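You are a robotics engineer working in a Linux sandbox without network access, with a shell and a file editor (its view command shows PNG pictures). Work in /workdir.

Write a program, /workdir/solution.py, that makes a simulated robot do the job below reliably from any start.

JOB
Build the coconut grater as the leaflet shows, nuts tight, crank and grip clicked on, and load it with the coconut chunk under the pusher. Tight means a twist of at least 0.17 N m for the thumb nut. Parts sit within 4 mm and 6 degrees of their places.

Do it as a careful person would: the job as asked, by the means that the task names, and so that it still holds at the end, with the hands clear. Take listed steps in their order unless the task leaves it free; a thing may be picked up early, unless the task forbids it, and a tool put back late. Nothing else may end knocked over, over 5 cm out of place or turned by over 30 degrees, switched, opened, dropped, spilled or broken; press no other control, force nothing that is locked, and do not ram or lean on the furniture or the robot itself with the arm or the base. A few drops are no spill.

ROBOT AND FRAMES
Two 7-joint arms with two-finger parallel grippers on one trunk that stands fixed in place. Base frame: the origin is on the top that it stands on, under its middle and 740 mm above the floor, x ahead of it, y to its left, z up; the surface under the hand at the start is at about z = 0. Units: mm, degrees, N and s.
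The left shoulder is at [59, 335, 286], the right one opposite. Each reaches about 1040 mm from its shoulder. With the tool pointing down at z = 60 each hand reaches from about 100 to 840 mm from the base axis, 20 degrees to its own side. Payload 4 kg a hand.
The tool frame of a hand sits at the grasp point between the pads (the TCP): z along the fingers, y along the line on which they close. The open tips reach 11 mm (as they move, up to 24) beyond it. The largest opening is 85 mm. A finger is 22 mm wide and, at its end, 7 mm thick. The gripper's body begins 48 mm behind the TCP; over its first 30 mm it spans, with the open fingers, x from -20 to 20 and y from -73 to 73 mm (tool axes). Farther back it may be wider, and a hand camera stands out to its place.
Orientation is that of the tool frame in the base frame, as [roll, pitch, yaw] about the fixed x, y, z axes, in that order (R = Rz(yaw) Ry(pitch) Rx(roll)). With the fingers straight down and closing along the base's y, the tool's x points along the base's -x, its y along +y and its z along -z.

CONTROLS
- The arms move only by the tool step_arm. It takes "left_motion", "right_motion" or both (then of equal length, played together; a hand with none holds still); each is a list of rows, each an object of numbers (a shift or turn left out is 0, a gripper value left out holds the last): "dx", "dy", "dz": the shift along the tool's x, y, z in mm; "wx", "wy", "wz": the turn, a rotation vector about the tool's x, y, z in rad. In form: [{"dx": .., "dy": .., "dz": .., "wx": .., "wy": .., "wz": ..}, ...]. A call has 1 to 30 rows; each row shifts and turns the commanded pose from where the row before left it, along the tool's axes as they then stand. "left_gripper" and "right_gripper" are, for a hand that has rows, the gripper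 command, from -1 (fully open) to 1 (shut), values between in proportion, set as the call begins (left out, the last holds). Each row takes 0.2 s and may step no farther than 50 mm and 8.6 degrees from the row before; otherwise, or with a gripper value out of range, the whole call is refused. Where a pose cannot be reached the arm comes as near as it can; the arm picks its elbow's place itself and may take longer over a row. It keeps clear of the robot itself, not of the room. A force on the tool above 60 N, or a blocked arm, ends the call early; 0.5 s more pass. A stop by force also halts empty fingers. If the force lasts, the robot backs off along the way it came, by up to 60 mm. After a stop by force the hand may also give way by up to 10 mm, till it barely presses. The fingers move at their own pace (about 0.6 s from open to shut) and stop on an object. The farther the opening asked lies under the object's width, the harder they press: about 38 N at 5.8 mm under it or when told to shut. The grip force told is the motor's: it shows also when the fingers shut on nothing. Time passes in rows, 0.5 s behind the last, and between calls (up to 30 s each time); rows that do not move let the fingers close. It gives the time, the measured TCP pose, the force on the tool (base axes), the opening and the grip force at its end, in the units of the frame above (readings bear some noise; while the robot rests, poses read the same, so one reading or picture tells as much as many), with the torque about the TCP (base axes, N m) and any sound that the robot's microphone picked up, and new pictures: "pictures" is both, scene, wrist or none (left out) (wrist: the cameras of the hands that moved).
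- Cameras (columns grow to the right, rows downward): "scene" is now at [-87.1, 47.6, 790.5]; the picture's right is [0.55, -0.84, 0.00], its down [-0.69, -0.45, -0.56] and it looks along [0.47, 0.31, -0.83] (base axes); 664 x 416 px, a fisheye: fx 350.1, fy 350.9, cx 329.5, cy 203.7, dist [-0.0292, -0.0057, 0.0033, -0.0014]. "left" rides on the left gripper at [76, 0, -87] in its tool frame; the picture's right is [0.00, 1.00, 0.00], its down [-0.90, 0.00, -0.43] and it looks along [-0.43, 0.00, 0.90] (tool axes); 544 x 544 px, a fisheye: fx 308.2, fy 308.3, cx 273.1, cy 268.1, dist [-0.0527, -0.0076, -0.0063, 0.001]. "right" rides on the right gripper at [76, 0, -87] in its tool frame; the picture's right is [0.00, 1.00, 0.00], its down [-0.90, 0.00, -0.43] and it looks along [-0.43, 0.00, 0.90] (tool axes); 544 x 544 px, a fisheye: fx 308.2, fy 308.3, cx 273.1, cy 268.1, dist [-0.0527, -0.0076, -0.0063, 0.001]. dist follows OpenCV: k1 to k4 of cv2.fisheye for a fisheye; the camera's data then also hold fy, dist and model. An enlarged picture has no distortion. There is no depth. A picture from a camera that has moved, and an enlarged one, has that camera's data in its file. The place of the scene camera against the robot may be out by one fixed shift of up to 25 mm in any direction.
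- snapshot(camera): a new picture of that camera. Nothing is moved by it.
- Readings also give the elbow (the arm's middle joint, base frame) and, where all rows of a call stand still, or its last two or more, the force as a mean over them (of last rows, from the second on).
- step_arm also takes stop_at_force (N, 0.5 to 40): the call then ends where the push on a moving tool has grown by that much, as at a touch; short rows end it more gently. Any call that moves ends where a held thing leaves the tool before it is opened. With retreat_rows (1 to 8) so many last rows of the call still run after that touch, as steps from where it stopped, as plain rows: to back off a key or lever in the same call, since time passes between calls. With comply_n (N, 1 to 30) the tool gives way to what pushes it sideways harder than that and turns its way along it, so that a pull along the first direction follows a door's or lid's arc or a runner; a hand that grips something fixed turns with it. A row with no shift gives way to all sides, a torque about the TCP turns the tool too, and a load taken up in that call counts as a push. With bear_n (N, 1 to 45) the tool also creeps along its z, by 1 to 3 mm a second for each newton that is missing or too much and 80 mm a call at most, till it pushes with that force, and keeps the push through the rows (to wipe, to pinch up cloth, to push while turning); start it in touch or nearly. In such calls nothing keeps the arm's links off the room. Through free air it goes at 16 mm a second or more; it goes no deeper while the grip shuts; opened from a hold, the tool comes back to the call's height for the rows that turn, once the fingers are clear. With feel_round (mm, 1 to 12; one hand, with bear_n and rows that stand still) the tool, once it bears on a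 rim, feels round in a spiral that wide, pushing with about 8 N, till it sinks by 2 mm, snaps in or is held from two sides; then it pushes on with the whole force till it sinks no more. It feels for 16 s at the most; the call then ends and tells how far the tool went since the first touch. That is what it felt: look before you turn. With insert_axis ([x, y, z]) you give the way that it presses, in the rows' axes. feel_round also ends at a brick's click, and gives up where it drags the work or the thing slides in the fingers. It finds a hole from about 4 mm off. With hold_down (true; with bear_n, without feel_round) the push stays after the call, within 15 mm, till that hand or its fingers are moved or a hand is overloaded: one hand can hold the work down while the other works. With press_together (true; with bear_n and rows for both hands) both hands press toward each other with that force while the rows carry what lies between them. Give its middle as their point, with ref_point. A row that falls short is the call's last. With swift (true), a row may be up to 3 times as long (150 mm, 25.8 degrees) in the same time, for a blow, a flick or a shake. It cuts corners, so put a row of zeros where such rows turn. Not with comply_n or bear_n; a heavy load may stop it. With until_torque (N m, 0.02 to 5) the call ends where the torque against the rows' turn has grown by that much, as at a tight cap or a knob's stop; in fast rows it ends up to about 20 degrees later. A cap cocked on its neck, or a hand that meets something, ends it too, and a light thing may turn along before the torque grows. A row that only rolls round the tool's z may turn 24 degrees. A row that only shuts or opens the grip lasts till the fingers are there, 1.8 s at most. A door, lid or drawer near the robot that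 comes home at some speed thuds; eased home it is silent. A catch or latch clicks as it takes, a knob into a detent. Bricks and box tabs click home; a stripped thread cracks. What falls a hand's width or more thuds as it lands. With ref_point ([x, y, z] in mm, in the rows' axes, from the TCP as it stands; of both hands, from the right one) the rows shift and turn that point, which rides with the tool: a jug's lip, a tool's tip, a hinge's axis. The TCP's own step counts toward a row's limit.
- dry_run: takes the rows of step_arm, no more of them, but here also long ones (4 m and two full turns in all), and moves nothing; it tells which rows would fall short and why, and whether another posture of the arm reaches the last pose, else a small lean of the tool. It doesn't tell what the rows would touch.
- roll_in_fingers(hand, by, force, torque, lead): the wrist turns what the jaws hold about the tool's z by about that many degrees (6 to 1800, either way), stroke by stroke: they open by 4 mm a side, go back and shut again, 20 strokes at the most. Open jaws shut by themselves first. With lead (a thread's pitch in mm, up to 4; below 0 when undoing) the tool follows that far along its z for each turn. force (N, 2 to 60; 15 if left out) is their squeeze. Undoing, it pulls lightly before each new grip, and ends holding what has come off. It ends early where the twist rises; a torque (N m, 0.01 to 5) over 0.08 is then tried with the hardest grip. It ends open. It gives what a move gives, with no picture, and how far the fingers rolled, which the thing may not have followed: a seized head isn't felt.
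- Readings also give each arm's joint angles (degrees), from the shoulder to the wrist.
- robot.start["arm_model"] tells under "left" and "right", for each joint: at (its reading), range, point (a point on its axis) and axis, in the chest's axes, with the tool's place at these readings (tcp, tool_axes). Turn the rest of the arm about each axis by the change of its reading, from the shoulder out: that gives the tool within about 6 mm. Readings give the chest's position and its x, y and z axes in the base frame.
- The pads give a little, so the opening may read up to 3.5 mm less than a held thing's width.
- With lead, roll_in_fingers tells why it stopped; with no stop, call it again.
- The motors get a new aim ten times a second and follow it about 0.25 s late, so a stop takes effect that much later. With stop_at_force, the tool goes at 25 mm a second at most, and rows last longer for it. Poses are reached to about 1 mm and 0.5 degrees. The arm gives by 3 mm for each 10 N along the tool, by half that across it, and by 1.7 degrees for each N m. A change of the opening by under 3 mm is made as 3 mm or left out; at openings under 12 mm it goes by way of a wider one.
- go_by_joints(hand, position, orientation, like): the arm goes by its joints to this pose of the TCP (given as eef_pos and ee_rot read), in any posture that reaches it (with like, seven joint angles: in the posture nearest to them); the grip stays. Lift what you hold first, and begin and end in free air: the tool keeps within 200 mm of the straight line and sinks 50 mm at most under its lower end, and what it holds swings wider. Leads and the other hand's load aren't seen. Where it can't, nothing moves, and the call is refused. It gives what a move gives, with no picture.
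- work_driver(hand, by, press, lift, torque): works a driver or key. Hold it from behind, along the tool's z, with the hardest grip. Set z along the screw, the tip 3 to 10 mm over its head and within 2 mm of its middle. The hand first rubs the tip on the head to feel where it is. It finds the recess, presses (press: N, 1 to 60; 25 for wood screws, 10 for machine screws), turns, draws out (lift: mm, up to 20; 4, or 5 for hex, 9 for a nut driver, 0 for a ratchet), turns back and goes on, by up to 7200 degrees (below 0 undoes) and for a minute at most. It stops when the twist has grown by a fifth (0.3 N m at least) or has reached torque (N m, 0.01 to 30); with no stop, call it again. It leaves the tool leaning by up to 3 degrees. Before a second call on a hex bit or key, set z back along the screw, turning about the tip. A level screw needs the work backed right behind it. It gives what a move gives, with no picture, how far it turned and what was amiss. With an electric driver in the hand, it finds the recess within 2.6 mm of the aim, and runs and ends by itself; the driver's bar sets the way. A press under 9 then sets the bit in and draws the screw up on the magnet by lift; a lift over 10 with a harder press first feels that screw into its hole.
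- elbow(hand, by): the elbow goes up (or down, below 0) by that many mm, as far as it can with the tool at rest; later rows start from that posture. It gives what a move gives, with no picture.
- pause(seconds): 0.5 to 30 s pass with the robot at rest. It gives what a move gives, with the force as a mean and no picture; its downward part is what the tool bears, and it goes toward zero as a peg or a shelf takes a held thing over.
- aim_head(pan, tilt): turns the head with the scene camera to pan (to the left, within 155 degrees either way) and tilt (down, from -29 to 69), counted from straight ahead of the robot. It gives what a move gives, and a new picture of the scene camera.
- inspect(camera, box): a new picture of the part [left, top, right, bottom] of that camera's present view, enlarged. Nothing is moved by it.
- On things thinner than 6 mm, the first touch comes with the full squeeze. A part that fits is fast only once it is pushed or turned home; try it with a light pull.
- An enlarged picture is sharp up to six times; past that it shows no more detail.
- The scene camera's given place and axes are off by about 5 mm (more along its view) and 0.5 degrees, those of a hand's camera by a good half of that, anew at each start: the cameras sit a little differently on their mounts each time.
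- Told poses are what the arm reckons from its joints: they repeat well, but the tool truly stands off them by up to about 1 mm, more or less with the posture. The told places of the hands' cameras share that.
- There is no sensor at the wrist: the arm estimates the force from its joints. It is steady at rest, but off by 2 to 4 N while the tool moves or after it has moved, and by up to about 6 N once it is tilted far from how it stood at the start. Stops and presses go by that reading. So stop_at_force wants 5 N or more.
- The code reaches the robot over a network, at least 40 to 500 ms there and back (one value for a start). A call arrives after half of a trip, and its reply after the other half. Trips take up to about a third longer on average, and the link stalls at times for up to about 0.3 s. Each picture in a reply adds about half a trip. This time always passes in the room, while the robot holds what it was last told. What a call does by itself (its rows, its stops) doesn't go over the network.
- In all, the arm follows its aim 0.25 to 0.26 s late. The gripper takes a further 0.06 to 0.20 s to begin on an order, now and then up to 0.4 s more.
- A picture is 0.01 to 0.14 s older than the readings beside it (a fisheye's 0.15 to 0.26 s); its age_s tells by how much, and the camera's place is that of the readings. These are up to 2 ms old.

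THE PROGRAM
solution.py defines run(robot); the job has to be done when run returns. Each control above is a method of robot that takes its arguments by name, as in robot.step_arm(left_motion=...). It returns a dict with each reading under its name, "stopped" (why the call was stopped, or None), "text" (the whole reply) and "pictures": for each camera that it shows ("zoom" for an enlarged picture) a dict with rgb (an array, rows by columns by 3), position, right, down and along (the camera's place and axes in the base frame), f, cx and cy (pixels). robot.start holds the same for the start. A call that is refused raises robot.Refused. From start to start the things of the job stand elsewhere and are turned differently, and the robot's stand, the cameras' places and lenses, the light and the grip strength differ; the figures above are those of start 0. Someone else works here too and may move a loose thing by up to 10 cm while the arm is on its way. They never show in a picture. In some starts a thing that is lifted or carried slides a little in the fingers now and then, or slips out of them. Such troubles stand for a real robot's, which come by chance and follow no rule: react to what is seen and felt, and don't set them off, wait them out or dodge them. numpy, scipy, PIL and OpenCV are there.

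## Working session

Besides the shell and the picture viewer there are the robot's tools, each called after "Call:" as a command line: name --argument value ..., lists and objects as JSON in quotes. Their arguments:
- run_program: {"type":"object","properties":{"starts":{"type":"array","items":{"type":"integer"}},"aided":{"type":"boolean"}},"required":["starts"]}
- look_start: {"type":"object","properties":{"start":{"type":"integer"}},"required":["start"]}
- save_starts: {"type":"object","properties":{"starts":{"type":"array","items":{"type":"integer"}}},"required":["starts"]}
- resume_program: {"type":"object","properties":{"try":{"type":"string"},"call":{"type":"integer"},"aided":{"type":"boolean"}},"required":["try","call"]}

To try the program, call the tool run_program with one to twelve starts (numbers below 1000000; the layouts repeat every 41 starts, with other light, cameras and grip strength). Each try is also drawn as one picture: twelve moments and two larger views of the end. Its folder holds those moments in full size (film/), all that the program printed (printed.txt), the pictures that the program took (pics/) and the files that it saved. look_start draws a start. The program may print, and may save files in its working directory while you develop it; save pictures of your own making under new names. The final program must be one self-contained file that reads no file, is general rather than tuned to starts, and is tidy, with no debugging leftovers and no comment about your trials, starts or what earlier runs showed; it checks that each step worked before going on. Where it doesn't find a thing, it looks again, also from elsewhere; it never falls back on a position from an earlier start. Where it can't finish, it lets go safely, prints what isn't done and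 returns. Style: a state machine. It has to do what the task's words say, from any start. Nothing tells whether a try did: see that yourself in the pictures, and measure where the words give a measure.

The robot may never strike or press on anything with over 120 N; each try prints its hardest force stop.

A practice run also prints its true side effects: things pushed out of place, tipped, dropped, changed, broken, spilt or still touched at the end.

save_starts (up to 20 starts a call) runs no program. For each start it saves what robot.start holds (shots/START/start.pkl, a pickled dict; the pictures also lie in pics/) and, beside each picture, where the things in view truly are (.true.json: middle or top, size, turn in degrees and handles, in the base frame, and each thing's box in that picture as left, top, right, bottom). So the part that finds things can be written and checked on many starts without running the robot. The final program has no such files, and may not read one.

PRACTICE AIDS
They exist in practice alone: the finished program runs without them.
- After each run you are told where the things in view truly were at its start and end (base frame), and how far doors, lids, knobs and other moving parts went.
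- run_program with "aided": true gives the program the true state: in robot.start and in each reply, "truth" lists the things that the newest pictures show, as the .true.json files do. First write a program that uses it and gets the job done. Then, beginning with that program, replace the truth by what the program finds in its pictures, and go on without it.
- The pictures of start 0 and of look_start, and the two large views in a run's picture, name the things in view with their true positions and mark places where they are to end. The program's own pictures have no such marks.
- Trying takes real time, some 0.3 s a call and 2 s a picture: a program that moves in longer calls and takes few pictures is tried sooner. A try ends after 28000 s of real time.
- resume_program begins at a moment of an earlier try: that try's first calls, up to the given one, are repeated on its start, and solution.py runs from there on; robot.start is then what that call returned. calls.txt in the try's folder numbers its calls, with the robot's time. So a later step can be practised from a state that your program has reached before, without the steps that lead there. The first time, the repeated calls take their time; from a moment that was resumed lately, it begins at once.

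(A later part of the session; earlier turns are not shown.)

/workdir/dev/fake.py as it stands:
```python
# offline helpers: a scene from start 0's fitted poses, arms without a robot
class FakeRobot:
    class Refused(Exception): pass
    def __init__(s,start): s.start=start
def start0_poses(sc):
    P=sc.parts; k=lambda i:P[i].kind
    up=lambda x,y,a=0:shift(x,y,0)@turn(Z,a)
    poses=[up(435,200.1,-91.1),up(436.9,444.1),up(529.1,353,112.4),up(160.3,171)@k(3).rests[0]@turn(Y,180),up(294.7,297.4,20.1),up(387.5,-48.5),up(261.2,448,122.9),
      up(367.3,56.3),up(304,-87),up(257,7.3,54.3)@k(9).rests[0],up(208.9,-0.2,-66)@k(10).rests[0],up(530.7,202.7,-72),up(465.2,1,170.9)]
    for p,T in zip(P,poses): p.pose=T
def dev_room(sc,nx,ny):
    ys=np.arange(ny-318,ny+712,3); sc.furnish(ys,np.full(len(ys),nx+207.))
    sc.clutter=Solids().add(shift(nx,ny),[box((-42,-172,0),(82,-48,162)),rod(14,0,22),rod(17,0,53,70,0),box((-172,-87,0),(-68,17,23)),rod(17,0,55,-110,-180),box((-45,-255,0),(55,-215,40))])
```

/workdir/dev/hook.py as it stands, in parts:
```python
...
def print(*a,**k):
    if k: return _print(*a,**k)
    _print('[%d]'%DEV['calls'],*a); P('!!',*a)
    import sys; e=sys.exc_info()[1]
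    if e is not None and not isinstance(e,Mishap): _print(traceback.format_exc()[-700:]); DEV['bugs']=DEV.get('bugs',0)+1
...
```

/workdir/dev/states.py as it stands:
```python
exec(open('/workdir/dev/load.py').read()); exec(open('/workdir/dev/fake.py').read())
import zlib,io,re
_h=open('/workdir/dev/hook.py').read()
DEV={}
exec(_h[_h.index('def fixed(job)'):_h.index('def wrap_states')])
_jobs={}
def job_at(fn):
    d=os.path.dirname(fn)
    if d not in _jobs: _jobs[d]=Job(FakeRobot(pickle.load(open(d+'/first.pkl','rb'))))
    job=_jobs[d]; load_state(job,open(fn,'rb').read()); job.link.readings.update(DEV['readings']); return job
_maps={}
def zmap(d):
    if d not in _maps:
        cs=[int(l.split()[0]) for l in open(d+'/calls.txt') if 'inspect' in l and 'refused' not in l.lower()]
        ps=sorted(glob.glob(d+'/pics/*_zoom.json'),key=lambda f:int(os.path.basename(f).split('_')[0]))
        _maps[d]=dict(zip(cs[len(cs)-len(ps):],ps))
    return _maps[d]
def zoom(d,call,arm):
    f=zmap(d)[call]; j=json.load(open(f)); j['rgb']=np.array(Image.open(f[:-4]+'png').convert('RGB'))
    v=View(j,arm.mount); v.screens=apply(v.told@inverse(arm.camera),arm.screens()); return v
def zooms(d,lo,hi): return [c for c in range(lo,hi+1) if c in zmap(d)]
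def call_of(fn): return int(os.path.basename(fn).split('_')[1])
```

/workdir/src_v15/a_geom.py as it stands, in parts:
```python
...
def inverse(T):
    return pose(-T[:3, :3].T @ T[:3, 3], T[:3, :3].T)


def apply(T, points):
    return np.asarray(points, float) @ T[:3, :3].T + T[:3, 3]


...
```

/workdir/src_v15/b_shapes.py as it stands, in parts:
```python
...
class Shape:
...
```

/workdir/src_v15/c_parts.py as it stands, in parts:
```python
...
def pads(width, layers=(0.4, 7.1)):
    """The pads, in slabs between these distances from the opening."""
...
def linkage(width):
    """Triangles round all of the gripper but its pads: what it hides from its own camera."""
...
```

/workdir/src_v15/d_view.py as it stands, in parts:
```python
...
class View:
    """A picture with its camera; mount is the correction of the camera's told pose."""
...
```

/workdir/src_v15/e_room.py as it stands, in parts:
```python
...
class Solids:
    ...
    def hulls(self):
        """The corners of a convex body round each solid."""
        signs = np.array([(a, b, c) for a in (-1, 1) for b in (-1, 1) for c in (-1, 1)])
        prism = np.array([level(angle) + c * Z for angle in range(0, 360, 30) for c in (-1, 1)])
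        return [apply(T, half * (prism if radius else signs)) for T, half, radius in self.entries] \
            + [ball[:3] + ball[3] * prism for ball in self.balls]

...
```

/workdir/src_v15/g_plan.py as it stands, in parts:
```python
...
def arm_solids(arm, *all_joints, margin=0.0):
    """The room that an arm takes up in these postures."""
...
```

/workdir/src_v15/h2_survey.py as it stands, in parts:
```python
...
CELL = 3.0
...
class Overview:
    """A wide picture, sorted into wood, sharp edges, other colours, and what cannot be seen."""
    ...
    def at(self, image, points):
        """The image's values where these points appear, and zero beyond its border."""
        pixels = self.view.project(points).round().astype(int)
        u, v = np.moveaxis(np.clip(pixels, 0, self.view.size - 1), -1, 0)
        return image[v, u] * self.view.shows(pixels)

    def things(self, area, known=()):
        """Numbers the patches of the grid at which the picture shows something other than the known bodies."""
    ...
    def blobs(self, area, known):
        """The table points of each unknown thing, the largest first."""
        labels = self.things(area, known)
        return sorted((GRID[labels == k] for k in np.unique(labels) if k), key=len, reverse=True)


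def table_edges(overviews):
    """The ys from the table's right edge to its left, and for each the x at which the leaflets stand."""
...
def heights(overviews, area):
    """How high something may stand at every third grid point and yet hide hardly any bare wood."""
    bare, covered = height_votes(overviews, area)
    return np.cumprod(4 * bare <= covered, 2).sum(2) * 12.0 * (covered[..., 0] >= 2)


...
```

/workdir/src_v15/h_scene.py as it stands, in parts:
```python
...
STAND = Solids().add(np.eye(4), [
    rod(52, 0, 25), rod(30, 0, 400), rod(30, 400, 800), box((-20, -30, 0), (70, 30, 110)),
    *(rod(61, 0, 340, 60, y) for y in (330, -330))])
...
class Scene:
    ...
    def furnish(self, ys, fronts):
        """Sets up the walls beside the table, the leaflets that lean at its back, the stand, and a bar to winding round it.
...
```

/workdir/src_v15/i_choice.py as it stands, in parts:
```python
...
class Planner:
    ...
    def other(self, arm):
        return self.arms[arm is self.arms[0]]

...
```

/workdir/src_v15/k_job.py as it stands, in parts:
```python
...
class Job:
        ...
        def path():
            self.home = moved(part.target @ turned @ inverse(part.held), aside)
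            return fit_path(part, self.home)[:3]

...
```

```bash
cd /workdir && cat src/d_view.py src/e_room.py
```

```text
# ----------------------------------------------------------------------------
# Pictures, and the fitting of shapes to the edges in them.
# ----------------------------------------------------------------------------

class View:
    """A picture with its camera; mount is the correction of the camera's told pose."""

    def __init__(self, picture, mount=None):
        axes = np.column_stack([picture['right'], picture['down'], picture['along']])
        self.told = pose(picture['position'], Rotation.from_matrix(axes).as_matrix())
        self.pose = self.told if mount is None else self.told @ mount
        self.focal = np.array([picture['f'], picture.get('fy', picture['f'])], float)
        self.centre = np.array([picture['cx'], picture['cy']], float)
        self.dist = picture.get('dist') if picture.get('model') == 'fisheye' else None
        self.rgb = np.ascontiguousarray(picture['rgb'][..., :3])
        self.size = np.array(self.rgb.shape[1::-1])
        self.screens = np.zeros((0, 3, 3))
        self.cache = {}

    @property
    def eye(self):
        return self.pose[:3, 3]

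    def project(self, points):
        p = (np.asarray(points, float) - self.eye) @ self.pose[:3, :3]
        if self.dist is None:
            return p[..., :2] / np.maximum(p[..., 2:], 1e-3) * self.focal + self.centre
        r = np.maximum(np.linalg.norm(p[..., :2], axis=-1, keepdims=True), 1e-9)
        t = np.arctan2(r, p[..., 2:])
        bent = t * (1 + sum(k * t ** (2 * i + 2) for i, k in enumerate(self.dist)))
        return p[..., :2] / r * bent * self.focal + self.centre

    def shows(self, pixels, margin=2):
        return ((pixels >= margin) & (pixels <= self.size - 1 - margin)).all(-1)

    def scale(self, point):
        """Pixels to the mm at that point."""
        return self.focal[0] / max((point - self.eye) @ self.pose[:3, 2], 20.0)

    def smooth(self, sigma):
        """The blurred picture, as brightness and two colour differences."""
        if sigma not in self.cache:
            tone = np.log(cv2.GaussianBlur(self.rgb.astype(np.float32), (0, 0), sigma) + 25)
            mix = np.array([[0.3, 0.45, 0.25], [1.2, -1.2, 0], [0.4, 0.4, -0.8]], np.float32)
            self.cache[sigma] = tone @ (100 * mix.T)
        return self.cache[sigma]

    def sample(self, pixels, sigma):
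        grid = pixels.reshape(len(pixels), -1, 2).astype(np.float32)
        values = cv2.remap(self.smooth(sigma), grid, None, cv2.INTER_LINEAR, borderMode=cv2.BORDER_REPLICATE)
        return values.reshape(*pixels.shape[:-1], 3)


@dataclass
class Match:
    """Edge points of a shape and the picture edges found beside them."""
    points: np.ndarray
    normals: np.ndarray
    targets: np.ndarray
    weights: np.ndarray
    silhouette: np.ndarray
    scale: float

    def errors(self, view, T):
        """Distances in mm from the projected points to their edges."""
        return ((view.project(apply(T, self.points)) - self.targets) * self.normals).sum(1) / self.scale


def match_edges(view, shape, T, reach, count=420):
    """Looks for picture edges within reach (mm) of the shape's edges at pose T."""
    points, directions, silhouette = shape.outline(apply(inverse(T), view.eye), count)
    world = apply(T, points)
    pixels = view.project(world)
    tangents = view.project(apply(T, points + 0.5 * directions)) - pixels
    scale = view.scale(apply(T, shape.middle))
    keep = view.shows(pixels, 4) & (np.linalg.norm(tangents, axis=1) > 0.1 * scale)
    keep[keep] = unhidden(world[keep], view.eye, view.screens)
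    points, pixels, tangents, silhouette = points[keep], pixels[keep], unit(tangents[keep]), silhouette[keep]
    normals = tangents[:, ::-1] * (1, -1)
    if not len(points):
        return Match(points, normals, pixels, np.zeros(0), silhouette, scale)
    span = max(reach * scale, 2.0)
    stride = 0.5 if span < 8 else 1.0
    sigma = 0.9 if span < 12 else 1.6
    offsets = np.arange(-math.ceil(span / stride) - 2, math.ceil(span / stride) + 3) * stride
    grid = (pixels[:, None, None] + offsets[:, None, None] * normals[:, None, None]
            + np.array([-2.0, 0.0, 2.0])[:, None] * sigma * tangents[:, None, None])
    profile = view.sample(grid, sigma).mean(2)
    slope = np.linalg.norm(profile[:, 2:] - profile[:, :-2], axis=2) * sigma / stride
    before, here, after = slope[:, :-2], slope[:, 1:-1], slope[:, 2:]
    offsets = offsets[2:-2]
    contrast = np.clip((here - 1.5) / 4.0, 0, 1) * (here >= before) * (here > after)
    merit = contrast * here ** 0.3 * np.exp(-1.5 * (offsets / span) ** 2)
    rows, best = np.arange(len(points)), merit.argmax(1)
    a, b, c = before[rows, best], here[rows, best], after[rows, best]
    found = offsets[best] + stride * np.clip(0.5 * (a - c) / np.minimum(a - 2 * b + c, -1e-6), -0.5, 0.5)
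    return Match(points, normals, pixels + found[:, None] * normals, contrast[rows, best], silhouette, scale)


def edge_maps(view, blur):
    """For each of eight directions, how near each pixel is to an edge that faces that way."""
    if ('maps', blur) not in view.cache:
        tone = view.smooth(0.9 if blur < 2.5 else 1.3)
        gx, gy = (cv2.Sobel(tone, cv2.CV_32F, *order, scale=0.25) for order in ((1, 0), (0, 1)))
        xx, yy, xy = (gx * gx).sum(2), (gy * gy).sum(2), (gx * gy).sum(2)
        facing = 0.5 * np.arctan2(2 * xy, xx - yy)
        slope = np.sqrt(xx + yy) * (0.9 if blur < 2.5 else 1.3)
        u, v = np.meshgrid(*(np.arange(n, dtype=np.float32) for n in view.size))
        ridge = np.ones(slope.shape, bool)
        for s in (1, -1):
            ridge &= slope >= cv2.remap(slope, u + s * np.cos(facing), v + s * np.sin(facing), cv2.INTER_LINEAR)
        strength = np.clip((slope - 2.0) / 5.0, 0, 1) * ridge
        maps = []
        for k in range(8):
            wide = cv2.dilate(strength * np.clip((np.cos(2 * (facing - k * np.pi / 8)) - 0.5) / 0.35, 0, 1).astype(np.float32),
                              cv2.getStructuringElement(cv2.MORPH_ELLIPSE, (2 * round(blur) + 1,) * 2))
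            maps.append(cv2.GaussianBlur(wide, (0, 0), 0.6 * blur))
        view.cache['maps', blur] = np.array(maps)
    return view.cache['maps', blur]


def scan(view, shape, poses, tolerance, count=160):
    """Scores poses of a shape that lie close together by the picture edges under its edges."""
    middle = poses[len(poses) // 2]
    points, directions, _ = shape.outline(apply(inverse(middle), view.eye), count)
    world = apply(middle, points)
    keep = view.shows(view.project(world)) & unhidden(world, view.eye, view.screens)
    if keep.sum() < 12:
        return np.zeros(len(poses))
    maps = edge_maps(view, max(1, round(tolerance * view.scale(apply(middle, shape.middle)))))
    rotations, origins = poses[:, :3, :3].transpose(0, 2, 1), poses[:, None, :3, 3]
    pixels = view.project(points[keep] @ rotations + origins)
    tangents = view.project((points + directions)[keep] @ rotations + origins) - pixels
    bins = np.round(np.arctan2(tangents[..., 0], -tangents[..., 1]) * 8 / np.pi).astype(int) % 8
    u, v = np.clip(np.round(pixels), 0, view.size - 1).astype(int).transpose(2, 0, 1)
    return maps[bins, v, u].mean(1)


def fit(sights, spread, reaches, start=None):
    """Finds the values that lay shapes on their edges, and the share of edge points that agree.

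    A sight is (view, shape, place); place(values) gives the shape's pose. The values are
    expected within spread of zero.
    """
    spread = np.asarray(spread, float)
    values = np.zeros(len(spread)) if start is None else np.array(start, float)
    free = np.flatnonzero(spread)
    prior = 1 / spread[free] ** 2

    def errors(at):
        return np.concatenate([m.errors(view, place(at)) for m, (view, _, place) in zip(matches, sights)])

    for reach in reaches:
        matches = [match_edges(view, shape, place(values), reach) for view, shape, place in sights]
        trust = np.concatenate([m.weights * np.where(m.silhouette, 1.0, 0.6) for m in matches])
        if len(trust) < 12:
            return values, 0.0
        blur = np.concatenate([np.full(len(m.weights), max(0.35 * reach, 0.6 / m.scale)) for m in matches])
        miss = errors(values)
        nudges = 0.01 * spread[free, None] * np.eye(len(spread))[free]
        slopes = np.stack([(errors(values + d) - miss) / d.sum() for d in nudges], 1)
        for _ in range(3):
            weights = 0.15 * trust / (blur * (1 + (miss / blur) ** 2)) ** 2
            change = -np.linalg.solve(slopes.T @ (slopes * weights[:, None]) + np.diag(prior),
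                                      slopes.T @ (weights * miss) + prior * values[free])
            values[free] += change
            miss = miss + slopes @ change
    near = np.concatenate([np.full(len(m.weights), max(0.5, 1.0 / m.scale)) for m in matches])
    return values, float(np.concatenate([m.weights for m in matches]) @ (np.abs(miss) < near) / max(len(miss), 40))


def locate(views, shape, guess, spread, frame=None, seeds=3):
    """Refines a pose; spread is how far it may be off along and about the axes of frame (mm, degrees)."""
    frame = shift(*apply(guess, shape.middle)) if frame is None else frame
    spread = np.concatenate([spread[:3], np.radians(spread[3:])])
    local = inverse(frame) @ guess

    def place(values):
        return frame @ from_twist(values) @ local

    lever = np.linalg.norm(apply(local, shape.corners), axis=1).max()
    extents = 2 * spread * (1, 1, 1, lever, lever, lever)
    pitch = 0.9
    while np.prod(2 * (extents // pitch) + 1) > 4000:
        pitch *= 1.15
    axes = [np.arange(-(e // pitch), e // pitch + 1) * pitch for e in extents]
    grid = np.stack(np.meshgrid(*axes, indexing='ij'), -1).reshape(-1, 6)
    twists = grid / (1, 1, 1, lever, lever, lever)
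    moves = np.tile(np.eye(4), (len(grid), 1, 1))
    moves[:, :3, 3], moves[:, :3, :3] = twists[:, :3], Rotation.from_rotvec(twists[:, 3:]).as_matrix()
    merit = sum(scan(view, shape, frame @ moves @ local, 0.6 * pitch) for view in views) / len(views)
    merit -= 0.01 * ((twists / np.maximum(spread, 1e-9)) ** 2).sum(1)
    results = []
    for _ in range(seeds):
        k = merit.argmax()
        if results and merit[k] < 0.75 * top:
            break
        top = merit[k] if not results else top
        reaches = [r for r in (3.0, 2.0) if r < 1.5 * pitch] + [1.4, 1.0, 0.7]
        values, score = fit([(view, shape, place) for view in views], spread, reaches, twists[k])
        results.append((score - 0.005 * ((values / np.maximum(spread, 1e-9)) ** 2).sum(), score, place(values)))
        merit[np.linalg.norm(grid - grid[k], axis=1) < 2.1 * pitch] = -1
    _, score, found = max(results, key=lambda r: r[0])
    return found, score


# ----------------------------------------------------------------------------
# The arms' kinematics, and the room that they must keep clear of.
# ----------------------------------------------------------------------------

class Chain:
    """One arm's joints. Angles are in radians here; everything works on whole batches."""

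    SWIVELS = np.radians([0, 20, -20, 45, -45, 75, -75, 110, -110])
    LINKS = [(1, 3, t, 58) for t in (0.45, 0.7)] + [(1, 3, 1.0, 66)] + \
            [(3, 5, t, 57) for t in (0.25, 0.5, 0.75)] + [(3, 5, 1.0, 62)] + [(5, 6, t, 52) for t in (0.35, 0.7)]

    def __init__(self, start, side):
        model, chest = start['arm_model'][side], np.array(start['chest position'])
        self.limits = np.radians(model['range'])
        self.points, self.axes = np.array(model['point']) + chest, unit(model['axis'])
        self.tool = pose(np.array(model['tcp']) + chest, Rotation.from_matrix(np.array(model['tool_axes']).T).as_matrix())
        tools, points, axes = self.forward(-np.radians([model['at']]))
        self.tool, self.points, self.axes = tools[0], points[0], axes[0]
        self.signs = np.sign(self.axes[np.arange(7), [2, 1, 2, 1, 2, 1, 2]])
        self.radii = np.array([link[3] for link in self.LINKS], float)

    def forward(self, joints):
        """Tool poses, and a point and the direction of each joint's axis."""
        count = len(joints)
        rotation, offset = np.tile(np.eye(3), (count, 1, 1)), np.zeros((count, 3))
        points, axes = np.zeros((count, 7, 3)), np.zeros((count, 7, 3))
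        for k in range(7):
            points[:, k], axes[:, k] = rotation @ self.points[k] + offset, rotation @ self.axes[k]
            cross = np.cross(np.eye(3), self.axes[k])
            angle = joints[:, k, None, None]
            rotation = rotation @ (np.eye(3) + np.sin(angle) * cross + (1 - np.cos(angle)) * (cross @ cross))
            offset = points[:, k] - rotation @ self.points[k]
        tools = np.tile(np.eye(4), (count, 1, 1))
        tools[:, :3, :3], tools[:, :3, 3] = rotation @ self.tool[:3, :3], rotation @ self.tool[:3, 3] + offset
        return tools, points, axes

    def seeds(self, targets):
        """Rough postures for each target: every swivel of the elbow, with the wrist bent either way."""
        heights = self.points[:, 2]
        upper, fore, hand = heights[3] - heights[1], heights[5] - heights[3], self.tool[2, 3] - heights[5]
        index, swivel = (a.ravel() for a in np.meshgrid(np.arange(len(targets)), self.SWIVELS))
        wrist = targets[index, :3, 3] - hand * targets[index, :3, 2] - self.points[1]
        bend = np.arccos(np.clip(((wrist ** 2).sum(1) - upper ** 2 - fore ** 2) / (2 * upper * fore), -1, 1))
        vx, vy, vz = fore * np.sin(bend) * np.cos(swivel), fore * np.sin(bend) * np.sin(swivel), upper + fore * np.cos(bend)
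        lean = np.arccos(np.clip(wrist[:, 2] / np.hypot(vx, vz), -1, 1)) - np.arctan2(vx, vz)
        pan = np.arctan2(wrist[:, 1], wrist[:, 0]) - np.arctan2(vy, vx * np.cos(lean) + vz * np.sin(lean))
        forearm = (Rotation.from_euler('ZYZ', np.stack([pan, lean, swivel], 1))
                   * Rotation.from_rotvec(bend[:, None] * Y)).as_matrix()
        rest = forearm.transpose(0, 2, 1) @ targets[index, :3, :3] @ self.tool[:3, :3].T
        a, b, c = np.arctan2(rest[:, 1, 2], rest[:, 0, 2]), np.arccos(np.clip(rest[:, 2, 2], -1, 1)), np.arctan2(rest[:, 2, 1], -rest[:, 2, 0])
        joints = np.concatenate([np.stack([pan, lean, swivel, bend, a, b, c], 1),
                                 np.stack([pan, lean, swivel, bend, a + np.pi, -b, c + np.pi], 1)])
        joints = (joints * self.signs + np.pi) % (2 * np.pi) - np.pi
        usable = self.margin(joints) > 0
        return np.tile(index, 2)[usable], joints[usable]

    def track(self, joints, targets, rounds=4):
        """Moves postures to their targets with the least joint motion; tells which arrive."""
        for _ in range(rounds + 1):
            tools, points, axes = self.forward(joints)
            twist = Rotation.from_matrix(targets[:, :3, :3] @ tools[:, :3, :3].transpose(0, 2, 1)).as_rotvec()
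            miss = np.concatenate([(targets[:, :3, 3] - tools[:, :3, 3]) / 300, twist], 1)
            if np.abs(miss).max() < 0.002:
                break
            columns = np.concatenate([np.cross(axes, tools[:, None, :3, 3] - points) / 300, axes], 2)
            step = columns @ np.linalg.solve(columns.transpose(0, 2, 1) @ columns + 2e-3 * np.eye(6), miss[..., None])
            joints = joints + np.clip(step[..., 0], -0.4, 0.4)
        return joints, np.abs(miss).max(1) < 0.01, self.link_spheres(points)

    def link_spheres(self, points):
        return np.stack([points[:, a] + t * (points[:, b] - points[:, a]) for a, b, t, _ in self.LINKS], 1)

    def margin(self, joints):
        """Degrees left before the nearest joint limit."""
        return np.degrees(np.minimum(joints - self.limits[:, 0], self.limits[:, 1] - joints).min(-1))

    def strain(self, joints):
        """A price for postures near limits or with the wrist straight, and for a swivelled arm."""
        room = np.degrees(np.minimum(joints - self.limits[:, 0], self.limits[:, 1] - joints))
        angles = np.degrees(np.abs(joints))
        return ((np.maximum((30, 20, 30, 15, 30, 18, 30) - room, 0) / 8) ** 2).sum(-1) \
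            + (np.maximum(25 - angles[..., 5], 0) / 10) ** 2 \
            + (np.maximum(-np.degrees(joints[..., 1]) * self.signs[1] - 20, 0) / 8) ** 2 \
            + (angles[..., 2] / 70) ** 2 + (angles[..., 4] / 100) ** 2 + (angles[..., 0] / 120) ** 2


class Solids:
    """Boxes, rods and balls, for the distance of spheres from them."""

    def __init__(self, entries=(), balls=()):
        self.entries, self.balls = list(entries), list(balls)

    def add(self, T, solids):
        self.entries += [(T @ shift(*middle), half, radius) for middle, half, radius in solids]
        return self

    def __add__(self, other):
        return Solids(self.entries + other.entries, self.balls + other.balls)

    def hulls(self):
        """The corners of a convex body round each solid."""
        signs = np.array([(a, b, c) for a in (-1, 1) for b in (-1, 1) for c in (-1, 1)])
        prism = np.array([level(angle) + c * Z for angle in range(0, 360, 30) for c in (-1, 1)])
        return [apply(T, half * (prism if radius else signs)) for T, half, radius in self.entries] \
            + [ball[:3] + ball[3] * prism for ball in self.balls]

    def clearance(self, centres, radii, far=60.0):
        """For each batch of spheres (batches, spheres, 3), the least distance to any solid."""
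        least = np.full(len(centres), float(far))
        if not len(centres):
            return least
        centres = centres.astype(np.float32)
        low, high = centres.min(1) - radii.max() - far, centres.max(1) + radii.max() + far
        for T, half, radius in self.entries:
            extent = np.abs(T[:3, :3]) @ half
            near = np.flatnonzero(((high > T[:3, 3] - extent) & (low < T[:3, 3] + extent)).all(1))
            if not len(near):
                continue
            local = np.abs((centres[near] - T[:3, 3].astype(np.float32)) @ T[:3, :3].astype(np.float32))
            if radius:
                across = np.hypot(local[..., 0], local[..., 1]) - radius
            else:
                a, b = local[..., 0] - half[0], local[..., 1] - half[1]
                across = np.hypot(np.maximum(a, 0), np.maximum(b, 0)) + np.minimum(np.maximum(a, b), 0)
            along = local[..., 2] - half[2]
            distance = np.hypot(np.maximum(across, 0), np.maximum(along, 0)) + np.minimum(np.maximum(across, along), 0)
            least[near] = np.minimum(least[near], (distance - radii).min(1))
        for ball in self.balls:
            near = np.flatnonzero(((high > ball[:3] - ball[3]) & (low < ball[:3] + ball[3])).all(1))
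            distance = np.linalg.norm(centres[near] - ball[:3].astype(np.float32), axis=2) - ball[3]
            least[near] = np.minimum(least[near], (distance - radii).min(1))
        return least


def cover(solids, T):
    """Spheres that roughly cover a part's solids, in the frame in which the part has pose T."""
    balls = []
    for middle, half, round_radius in solids:
        radius = max(half.min(), 6.0)
        spans = [np.linspace(-r, r, math.ceil(r / radius) + 1) if r > 0.5 else [0] for r in half - radius]
        points = np.stack(np.meshgrid(*spans), -1).reshape(-1, 3).astype(float)
        if round_radius > radius:
            points[:, :2] /= np.maximum(np.linalg.norm(points[:, :2], axis=1, keepdims=True) / (round_radius - radius), 1)
        balls += [(*p, 1.15 * radius) for p in apply(T, points + middle)]
    return np.array(balls)


def crowding(clearance, wanted):
    """A price that rises as the clearance falls short of the one wanted, without bound at a touch."""
    return np.where(clearance > 0, 3 * np.maximum(1 - clearance / wanted, 0) ** 2, np.inf)
```

```bash
cd /workdir && cat dev/lg.sh; cat dev/load.py; ls runs/056_start83/pics | head -40; ls runs/056_start83 | head -12; sed -n 1,188p src/f_arm.py
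```

```text
#!/bin/bash
# lg.sh run start from to
awk -v a=$3 -v b=$4 '{c=substr($1,2)+0; if(c>=a&&c<=b) print}' /workdir/runs/$(printf %03d $1)_start$2/log.txt | sed -e 's/np.float64//g' -e 's/  */ /g' -e "s/stopped in row \([0-9]*\) ([a-z]* hand): /stop\1 /" -e 's/the force on the tool changed by as much as was asked.*/force/' | cut -c1-${5:-170}
import glob,pickle,json,time,sys,os
for f in sorted(glob.glob('/workdir/src/*.py')): exec(compile(open(f).read(),f,'exec'))
from PIL import Image
np.set_printoptions(precision=2,suppress=True,linewidth=200)
def overlay(view,items,up=1,col=(0,0,255)):
    im=cv2.resize(view.rgb,None,fx=up,fy=up,interpolation=cv2.INTER_CUBIC)
    for shape,T in items:
        p,_,s=shape.outline(apply(inverse(T),view.eye),900); w=apply(T,p); w=w[unhidden(w,view.eye,view.screens)]
        for u in (view.project(w)+0.5)*up-0.5:
            if 0<=u[0]<im.shape[1]-1 and 0<=u[1]<im.shape[0]-1: im[int(round(u[1])),int(round(u[0]))]=col
    return im
def sheet(ims,fn,cols=4,size=544):
    ims=[cv2.resize(i,(size,size),interpolation=cv2.INTER_AREA) if i.shape[:2]!=(size,size) else i for i in ims]
    while len(ims)%cols: ims.append(ims[0]*0)
    Image.fromarray(np.vstack([np.hstack(ims[i:i+cols]) for i in range(0,len(ims),cols)])).save(fn)
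def loadview(fn):
    v=View.__new__(View); vars(v).update(pickle.load(open(fn,'rb'))); v.cache={}; return v
def show(T):
    return '%s rpy%s'%(T[:3,3].round(1),Rotation.from_matrix(T[:3,:3]).as_euler('xyz',degrees=True).round(1))
def rpy(p,a): return pose(p,Rotation.from_euler('xyz',a,degrees=True).as_matrix())
000_left.json
000_left.png
000_right.json
000_right.png
000_scene.json
000_scene.png
012_zoom.json
012_zoom.png
014_zoom.json
014_zoom.png
015_zoom.json
015_zoom.png
016_zoom.json
016_zoom.png
017_left.json
017_left.png
018_right.json
018_right.png
022_right.json
022_right.png
023_zoom.json
023_zoom.png
024_zoom.json
024_zoom.png
026_zoom.json
026_zoom.png
028_zoom.json
028_zoom.png
029_zoom.json
029_zoom.png
035_left.json
035_left.png
036_zoom.json
036_zoom.png
037_zoom.json
037_zoom.png
039_zoom.json
039_zoom.png
040_zoom.json
040_zoom.png
L001_group.jpg
L002_group.jpg
L037_hood.jpg
L038_hood.jpg
L039_base.jpg
L040_cradle.jpg
L041_cradle.jpg
L042_post.jpg
L043_post.jpg
L044_bowl.jpg
L045_bowl.jpg
L046_bowl.jpg
# ----------------------------------------------------------------------------
# Moving an arm and looking through its camera.
# ----------------------------------------------------------------------------

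class Link:
    """The robot and its latest readings."""

    def __init__(self, robot):
        self.robot, self.readings = robot, dict(robot.start)
        self.heard = ''

    def call(self, control, **arguments):
        reply = getattr(self.robot, control)(**arguments)
        self.readings.update(reply)
        self.heard += ' '.join(line for line in reply['text'].splitlines() if line.startswith('heard'))
        return reply


def between(A, B, shares):
    """Poses on the straight way from A to B."""
    twist = to_twist(inverse(A) @ B)
    return [A @ from_twist(share * twist) for share in shares]


def eased(A, B, stride):
    """Rows of at most stride mm and a few degrees from A to B, starting and ending gently."""
    distance, angle = gap(A, B)
    count = math.ceil(max(distance / stride, angle / 4.5, 1e-3))
    weights = np.array([0.5] + [1.0] * (count - 1) + [0.35, 0.15])
    return between(A, B, np.cumsum(weights) / weights.sum())


def paced(A, B, stride):
    count = math.ceil(max(gap(A, B)[0] / stride, gap(A, B)[1] / 3, 1e-3))
    return between(A, B, np.arange(1, count + 1) / count)


class Arm:
    def __init__(self, link, side):
        self.link, self.side = link, side
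        self.chain = Chain(link.readings, side)
        self.aim = self.tool
        self.lens = View(link.readings['pictures'][side])
        self.camera = inverse(self.tool) @ self.lens.told
        self.mount = np.eye(4)
        self.load = np.zeros((0, 4))
        self.way_out, self.shunned, self.balked = [], [], None
        self.rest = np.radians([0, -15, 0, 68, 0, 92, 0]) * self.chain.signs

    def reading(self, name):
        return np.array(self.link.readings[f'{self.side}_{name}'], float)

    @property
    def tool(self):
        return pose(self.reading('eef_pos'), Rotation.from_euler('xyz', self.reading('ee_rot'), degrees=True).as_matrix())

    @property
    def joints(self):
        return np.radians(self.reading('joint angles'))

    @property
    def width(self):
        return float(np.clip(self.reading('grip_width'), 0, OPEN))

    @property
    def force(self):
        return self.reading('wrist_force')

    @property
    def resting(self):
        return bool(np.abs(self.joints - self.rest).max() < 0.2)

    def tool_at(self, joints):
        return self.chain.forward(joints[None])[0][0]

    def spheres(self):
        return np.concatenate([hand_spheres(self.width), self.load])

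    def shuns(self, tools):
        """Tells which poses of the tool are like one that the robot has refused to go to."""
        like = np.zeros(tools.shape[:-2], bool)
        for T in self.shunned:
            like |= (np.linalg.norm((tools - T)[..., :3, 3], axis=-1) < 25) & ((tools * T)[..., :3, :3].sum((-1, -2)) > 2.93)
        return like

    def screens(self):
        """The triangles of the gripper, in its own frame."""
        return np.concatenate([linkage(self.width), Shape(pads(self.width)).triangles])

    def follow(self, poses, width=None, **options):
        """Goes through the poses, one a row. Tells why the arm was stopped, if it was."""
        if width is not None:
            options[f'{self.side}_gripper'] = float(np.clip(1 - 2 * width / OPEN, -1, 1))
        for first in range(0, len(poses), 30):
            rows = []
            for T in poses[first:first + 30]:
                twist = to_twist(inverse(self.aim) @ T).round(7)
                rows.append(dict(zip(('dx', 'dy', 'dz', 'wx', 'wy', 'wz'), twist.tolist())))
                self.aim = T
            stopped = self.link.call('step_arm', **{f'{self.side}_motion': rows}, **options)['stopped']
            if stopped:
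                self.aim = self.tool
                return stopped
        return None

    def glide(self, *targets, stride=28.0, width=None):
        """Goes through free air, straight from target to target."""
        poses = [T for A, B in zip((self.aim, *targets), targets) for T in eased(A, B, stride)]
        stopped = self.follow(poses + poses[-1:], width)
        if stopped or gap(self.tool, targets[-1])[0] > 4:
            self.aim = self.tool
            raise Mishap(f'the {self.side} arm did not get through ({stopped or "it fell short"})')

    def feel(self, target, force, stride=5.0):
        """Goes slowly toward the target; tells whether something stopped it."""
        return bool(self.follow(paced(self.aim, target, stride), stop_at_force=force))

    def set_jaws(self, width):
        self.follow([self.aim] * 3, width)

    def back_out(self):
        """Goes gently back along the way that the hand came in by."""
        self.aim, targets, self.way_out = self.tool, self.way_out, []
        return not any(self.feel(target, 25) for target in targets)

    def go(self, goal, more_legs=0):
        """Goes straight to a posture by the joints, in legs so short that the robot keeps to that way."""
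        start, self.balked = self.joints, None
        count = math.ceil((np.abs(goal - start) / np.radians((40, 40, 40, 40, 40, 40, 80))).max()) + more_legs
        for joints in np.linspace(start, goal, count + 1)[1:]:
            T = self.tool_at(joints)
            angles = Rotation.from_matrix(T[:3, :3]).as_euler('xyz', degrees=True)
            try:
                stopped = self.link.call('go_by_joints', hand=self.side, position=T[:3, 3].tolist(),
                                         orientation=angles.tolist(), like=np.degrees(joints).tolist())['stopped']
            except self.link.robot.Refused:
                self.balked = joints
                return False
            self.aim = self.tool
            if stopped:
                raise Mishap(f'the {self.side} arm was stopped on its way ({stopped})')
            if np.abs(self.joints - joints).max() > 0.2:
                return False
        return True

    def look(self, points):
        """An enlarged picture that holds these points."""
        self.lens.pose = self.tool @ self.camera @ self.mount
        pixels = np.clip(self.lens.project(points), 0, self.lens.size - 1)
        side = int(np.clip(np.ptp(pixels, axis=0).max() + 24, 110, self.lens.size.min()))
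        corner = np.clip((pixels.min(0) + pixels.max(0) - side) // 2, 0, self.lens.size - side).astype(int)
        reply = self.link.call('inspect', camera=self.side, box=[*corner.tolist(), *(corner + side).tolist()])
        return self.view(reply['pictures']['zoom'])

    def look_wide(self):
        return self.view(self.link.call('snapshot', camera=self.side)['pictures'][self.side])

    def view(self, picture):
        view = View(picture, self.mount)
        view.screens = apply(self.tool, self.screens())
        return view

    def calibrate(self):
        """Finds how the camera sits on the hand from where it sees the open pads, with their rubber faces."""
        width, best = float(self.reading('grip_width')), 0.6
        shape, self.mount = Shape(pads(width, (0.4, 1.95, 7.1))), np.eye(4)
        for slack in (4.5, 3, 3):
            views = [self.look(apply(self.tool, pad.vertices)) for pad in pads(width)]
            camera = views[0].told
            local = inverse(camera) @ self.tool
            for view in views:
                view.pose, view.screens = camera, np.zeros((0, 3, 3))
            guess = camera @ inverse(self.mount) @ local
            seen, _ = locate(views, shape, guess, (slack, slack, 1.4 * slack, 0, 0, 0), camera, seeds=8)
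            sights = [(view, shape, lambda values: camera @ from_twist(values) @ local) for view in views]
            error, score = fit(sights, (3, 3, 5, 0.005, 0.005, 0.005), (0.7, 0.5, 0.35, 0.35),
                               to_twist(inverse(camera) @ seen @ inverse(local)))
            if score > best:
                self.mount, best = inverse(from_twist(error)), score
            if best > 0.8:
                break
        return best > 0.6


class Mishap(Exception):
    """Something did not go as planned."""
```

```bash
cd /workdir && cp -r src src_tmp && cat > dev/t77.py <<'EOF'
exec(open('/workdir/dev/states.py').read())
# effect of a deeper search area on blobs and clutter
ims=[]
for d in sys.argv[1:]:
    d='/workdir/runs/'+d
    st=sorted(glob.glob(d+'/state_*_CHOOSE.pkl'))[0]
    job=job_at(st)
    fs=[f for f in sorted(glob.glob(d+'/pics/*t.json'),key=lambda f:int(os.path.basename(f).split('_')[0])) if not f.split('/')[-1].startswith('000')][:10]
    old=GRID
    GRID=np.stack(np.meshgrid(np.arange(-99, 780, CELL), np.arange(-720, 780, CELL), [0.0], indexing='ij'), -1)[:, :, 0]
    ov=[]
    for f in fs:
        arm=job.arms['right' in os.path.basename(f)]; other=job.body.other(arm)
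        j=json.load(open(f)); j['rgb']=np.array(Image.open(f[:-4]+'png').convert('RGB')); v=View(j,arm.mount)
        v.screens=apply(v.told@inverse(arm.camera),np.concatenate([linkage(85), Shape(pads(85)).triangles]))
        ov.append(Overview(v,(STAND+arm_solids(other,other.rest)).hulls()))
    ys,fronts=table_edges(ov[:2]); sc=Scene(); sc.furnish(ys,fronts)
    a0=sc.area; x=GRID[...,0]
    rear=np.median(fronts)-635
    a1=a0|((x>rear+12)&(x<0)&a0[40][None])
    h0,h1=heights(ov[2:],a0),heights(ov[2:],a1)
    wood=np.array([o.at(o.wooden,GRID) for o in ov[2:]]).sum(0); seen=np.array([o.at(o.seen,GRID) for o in ov[2:]]).sum(0)
    prof=(wood[:,a0[40]].sum(1)/np.maximum(seen[:,a0[40]].sum(1),1))
    edge=GRID[np.argmax(prof>0.5),0,0]
    b0=sum(len(o.blobs(a0,[])) for o in ov[2:]); b1=sum(len(o.blobs(a1,[])) for o in ov[2:])
    print(os.path.basename(d),'fronts %.0f rear %.0f seen edge %.0f'%(np.median(fronts),rear,edge),'blobs',b0,b1,'cells',(h0>0).sum(),(h1>0).sum(),'changed',(h0!=h1).sum(), 'new max',(h1*(h0==0)).max())
    th=np.array([o.things(a1)>0 for o in ov[2:]]).sum(0)
    im=np.stack([np.minimum(th*60,255),a1*60+a0*40,cv2.resize(np.minimum(h1*2,255),a1.shape[::-1],interpolation=0)],-1).astype(np.uint8)[:120][::-1,::-1]
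    ims.append(im)
    GRID=old
while len(ims)%2: ims.append(ims[0]*0)
Image.fromarray(np.vstack([np.hstack(ims[i:i+2]) for i in range(0,len(ims),2)])).save('/workdir/pics/a.jpg')
EOF
rm -r src_tmp; OMP_NUM_THREADS=1 python3 dev/t77.py $(cd runs; ls -d 056_*)
```

```text
056_start107 fronts 585 rear -50 seen edge -48 blobs 98 99 cells 1383 1383 changed 0 new max 0.0
056_start82 fronts 588 rear -47 seen edge -48 blobs 119 119 cells 1377 1377 changed 0 new max 0.0
056_start83 fronts 537 rear -98 seen edge -96 blobs 113 115 cells 1313 1313 changed 0 new max 0.0
056_start84 fronts 537 rear -98 seen edge -96 blobs 108 112 cells 1363 1364 changed 2 new max 204.0
056_start86 fronts 537 rear -98 seen edge -96 blobs 112 121 cells 1285 1285 changed 0 new max 0.0
056_start88 fronts 588 rear -47 seen edge -48 blobs 121 122 cells 1315 1315 changed 0 new max 0.0
056_start89 fronts 591 rear -44 seen edge -48 blobs 111 111 cells 1319 1319 changed 0 new max 0.0
056_start90 fronts 588 rear -47 seen edge -45 blobs 127 129 cells 1339 1339 changed 0 new max 0.0
056_start91 fronts 537 rear -98 seen edge -93 blobs 115 118 cells 1318 1318 changed 0 new max 0.0
056_start93 fronts 537 rear -98 seen edge -99 blobs 106 108 cells 1305 1305 changed 0 new max 0.0
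056_start94 fronts 591 rear -44 seen edge -45 blobs 123 124 cells 1344 1344 changed 0 new max 0.0
056_start96 fronts 588 rear -47 seen edge -48 blobs 126 126 cells 1327 1327 changed 0 new max 0.0
```

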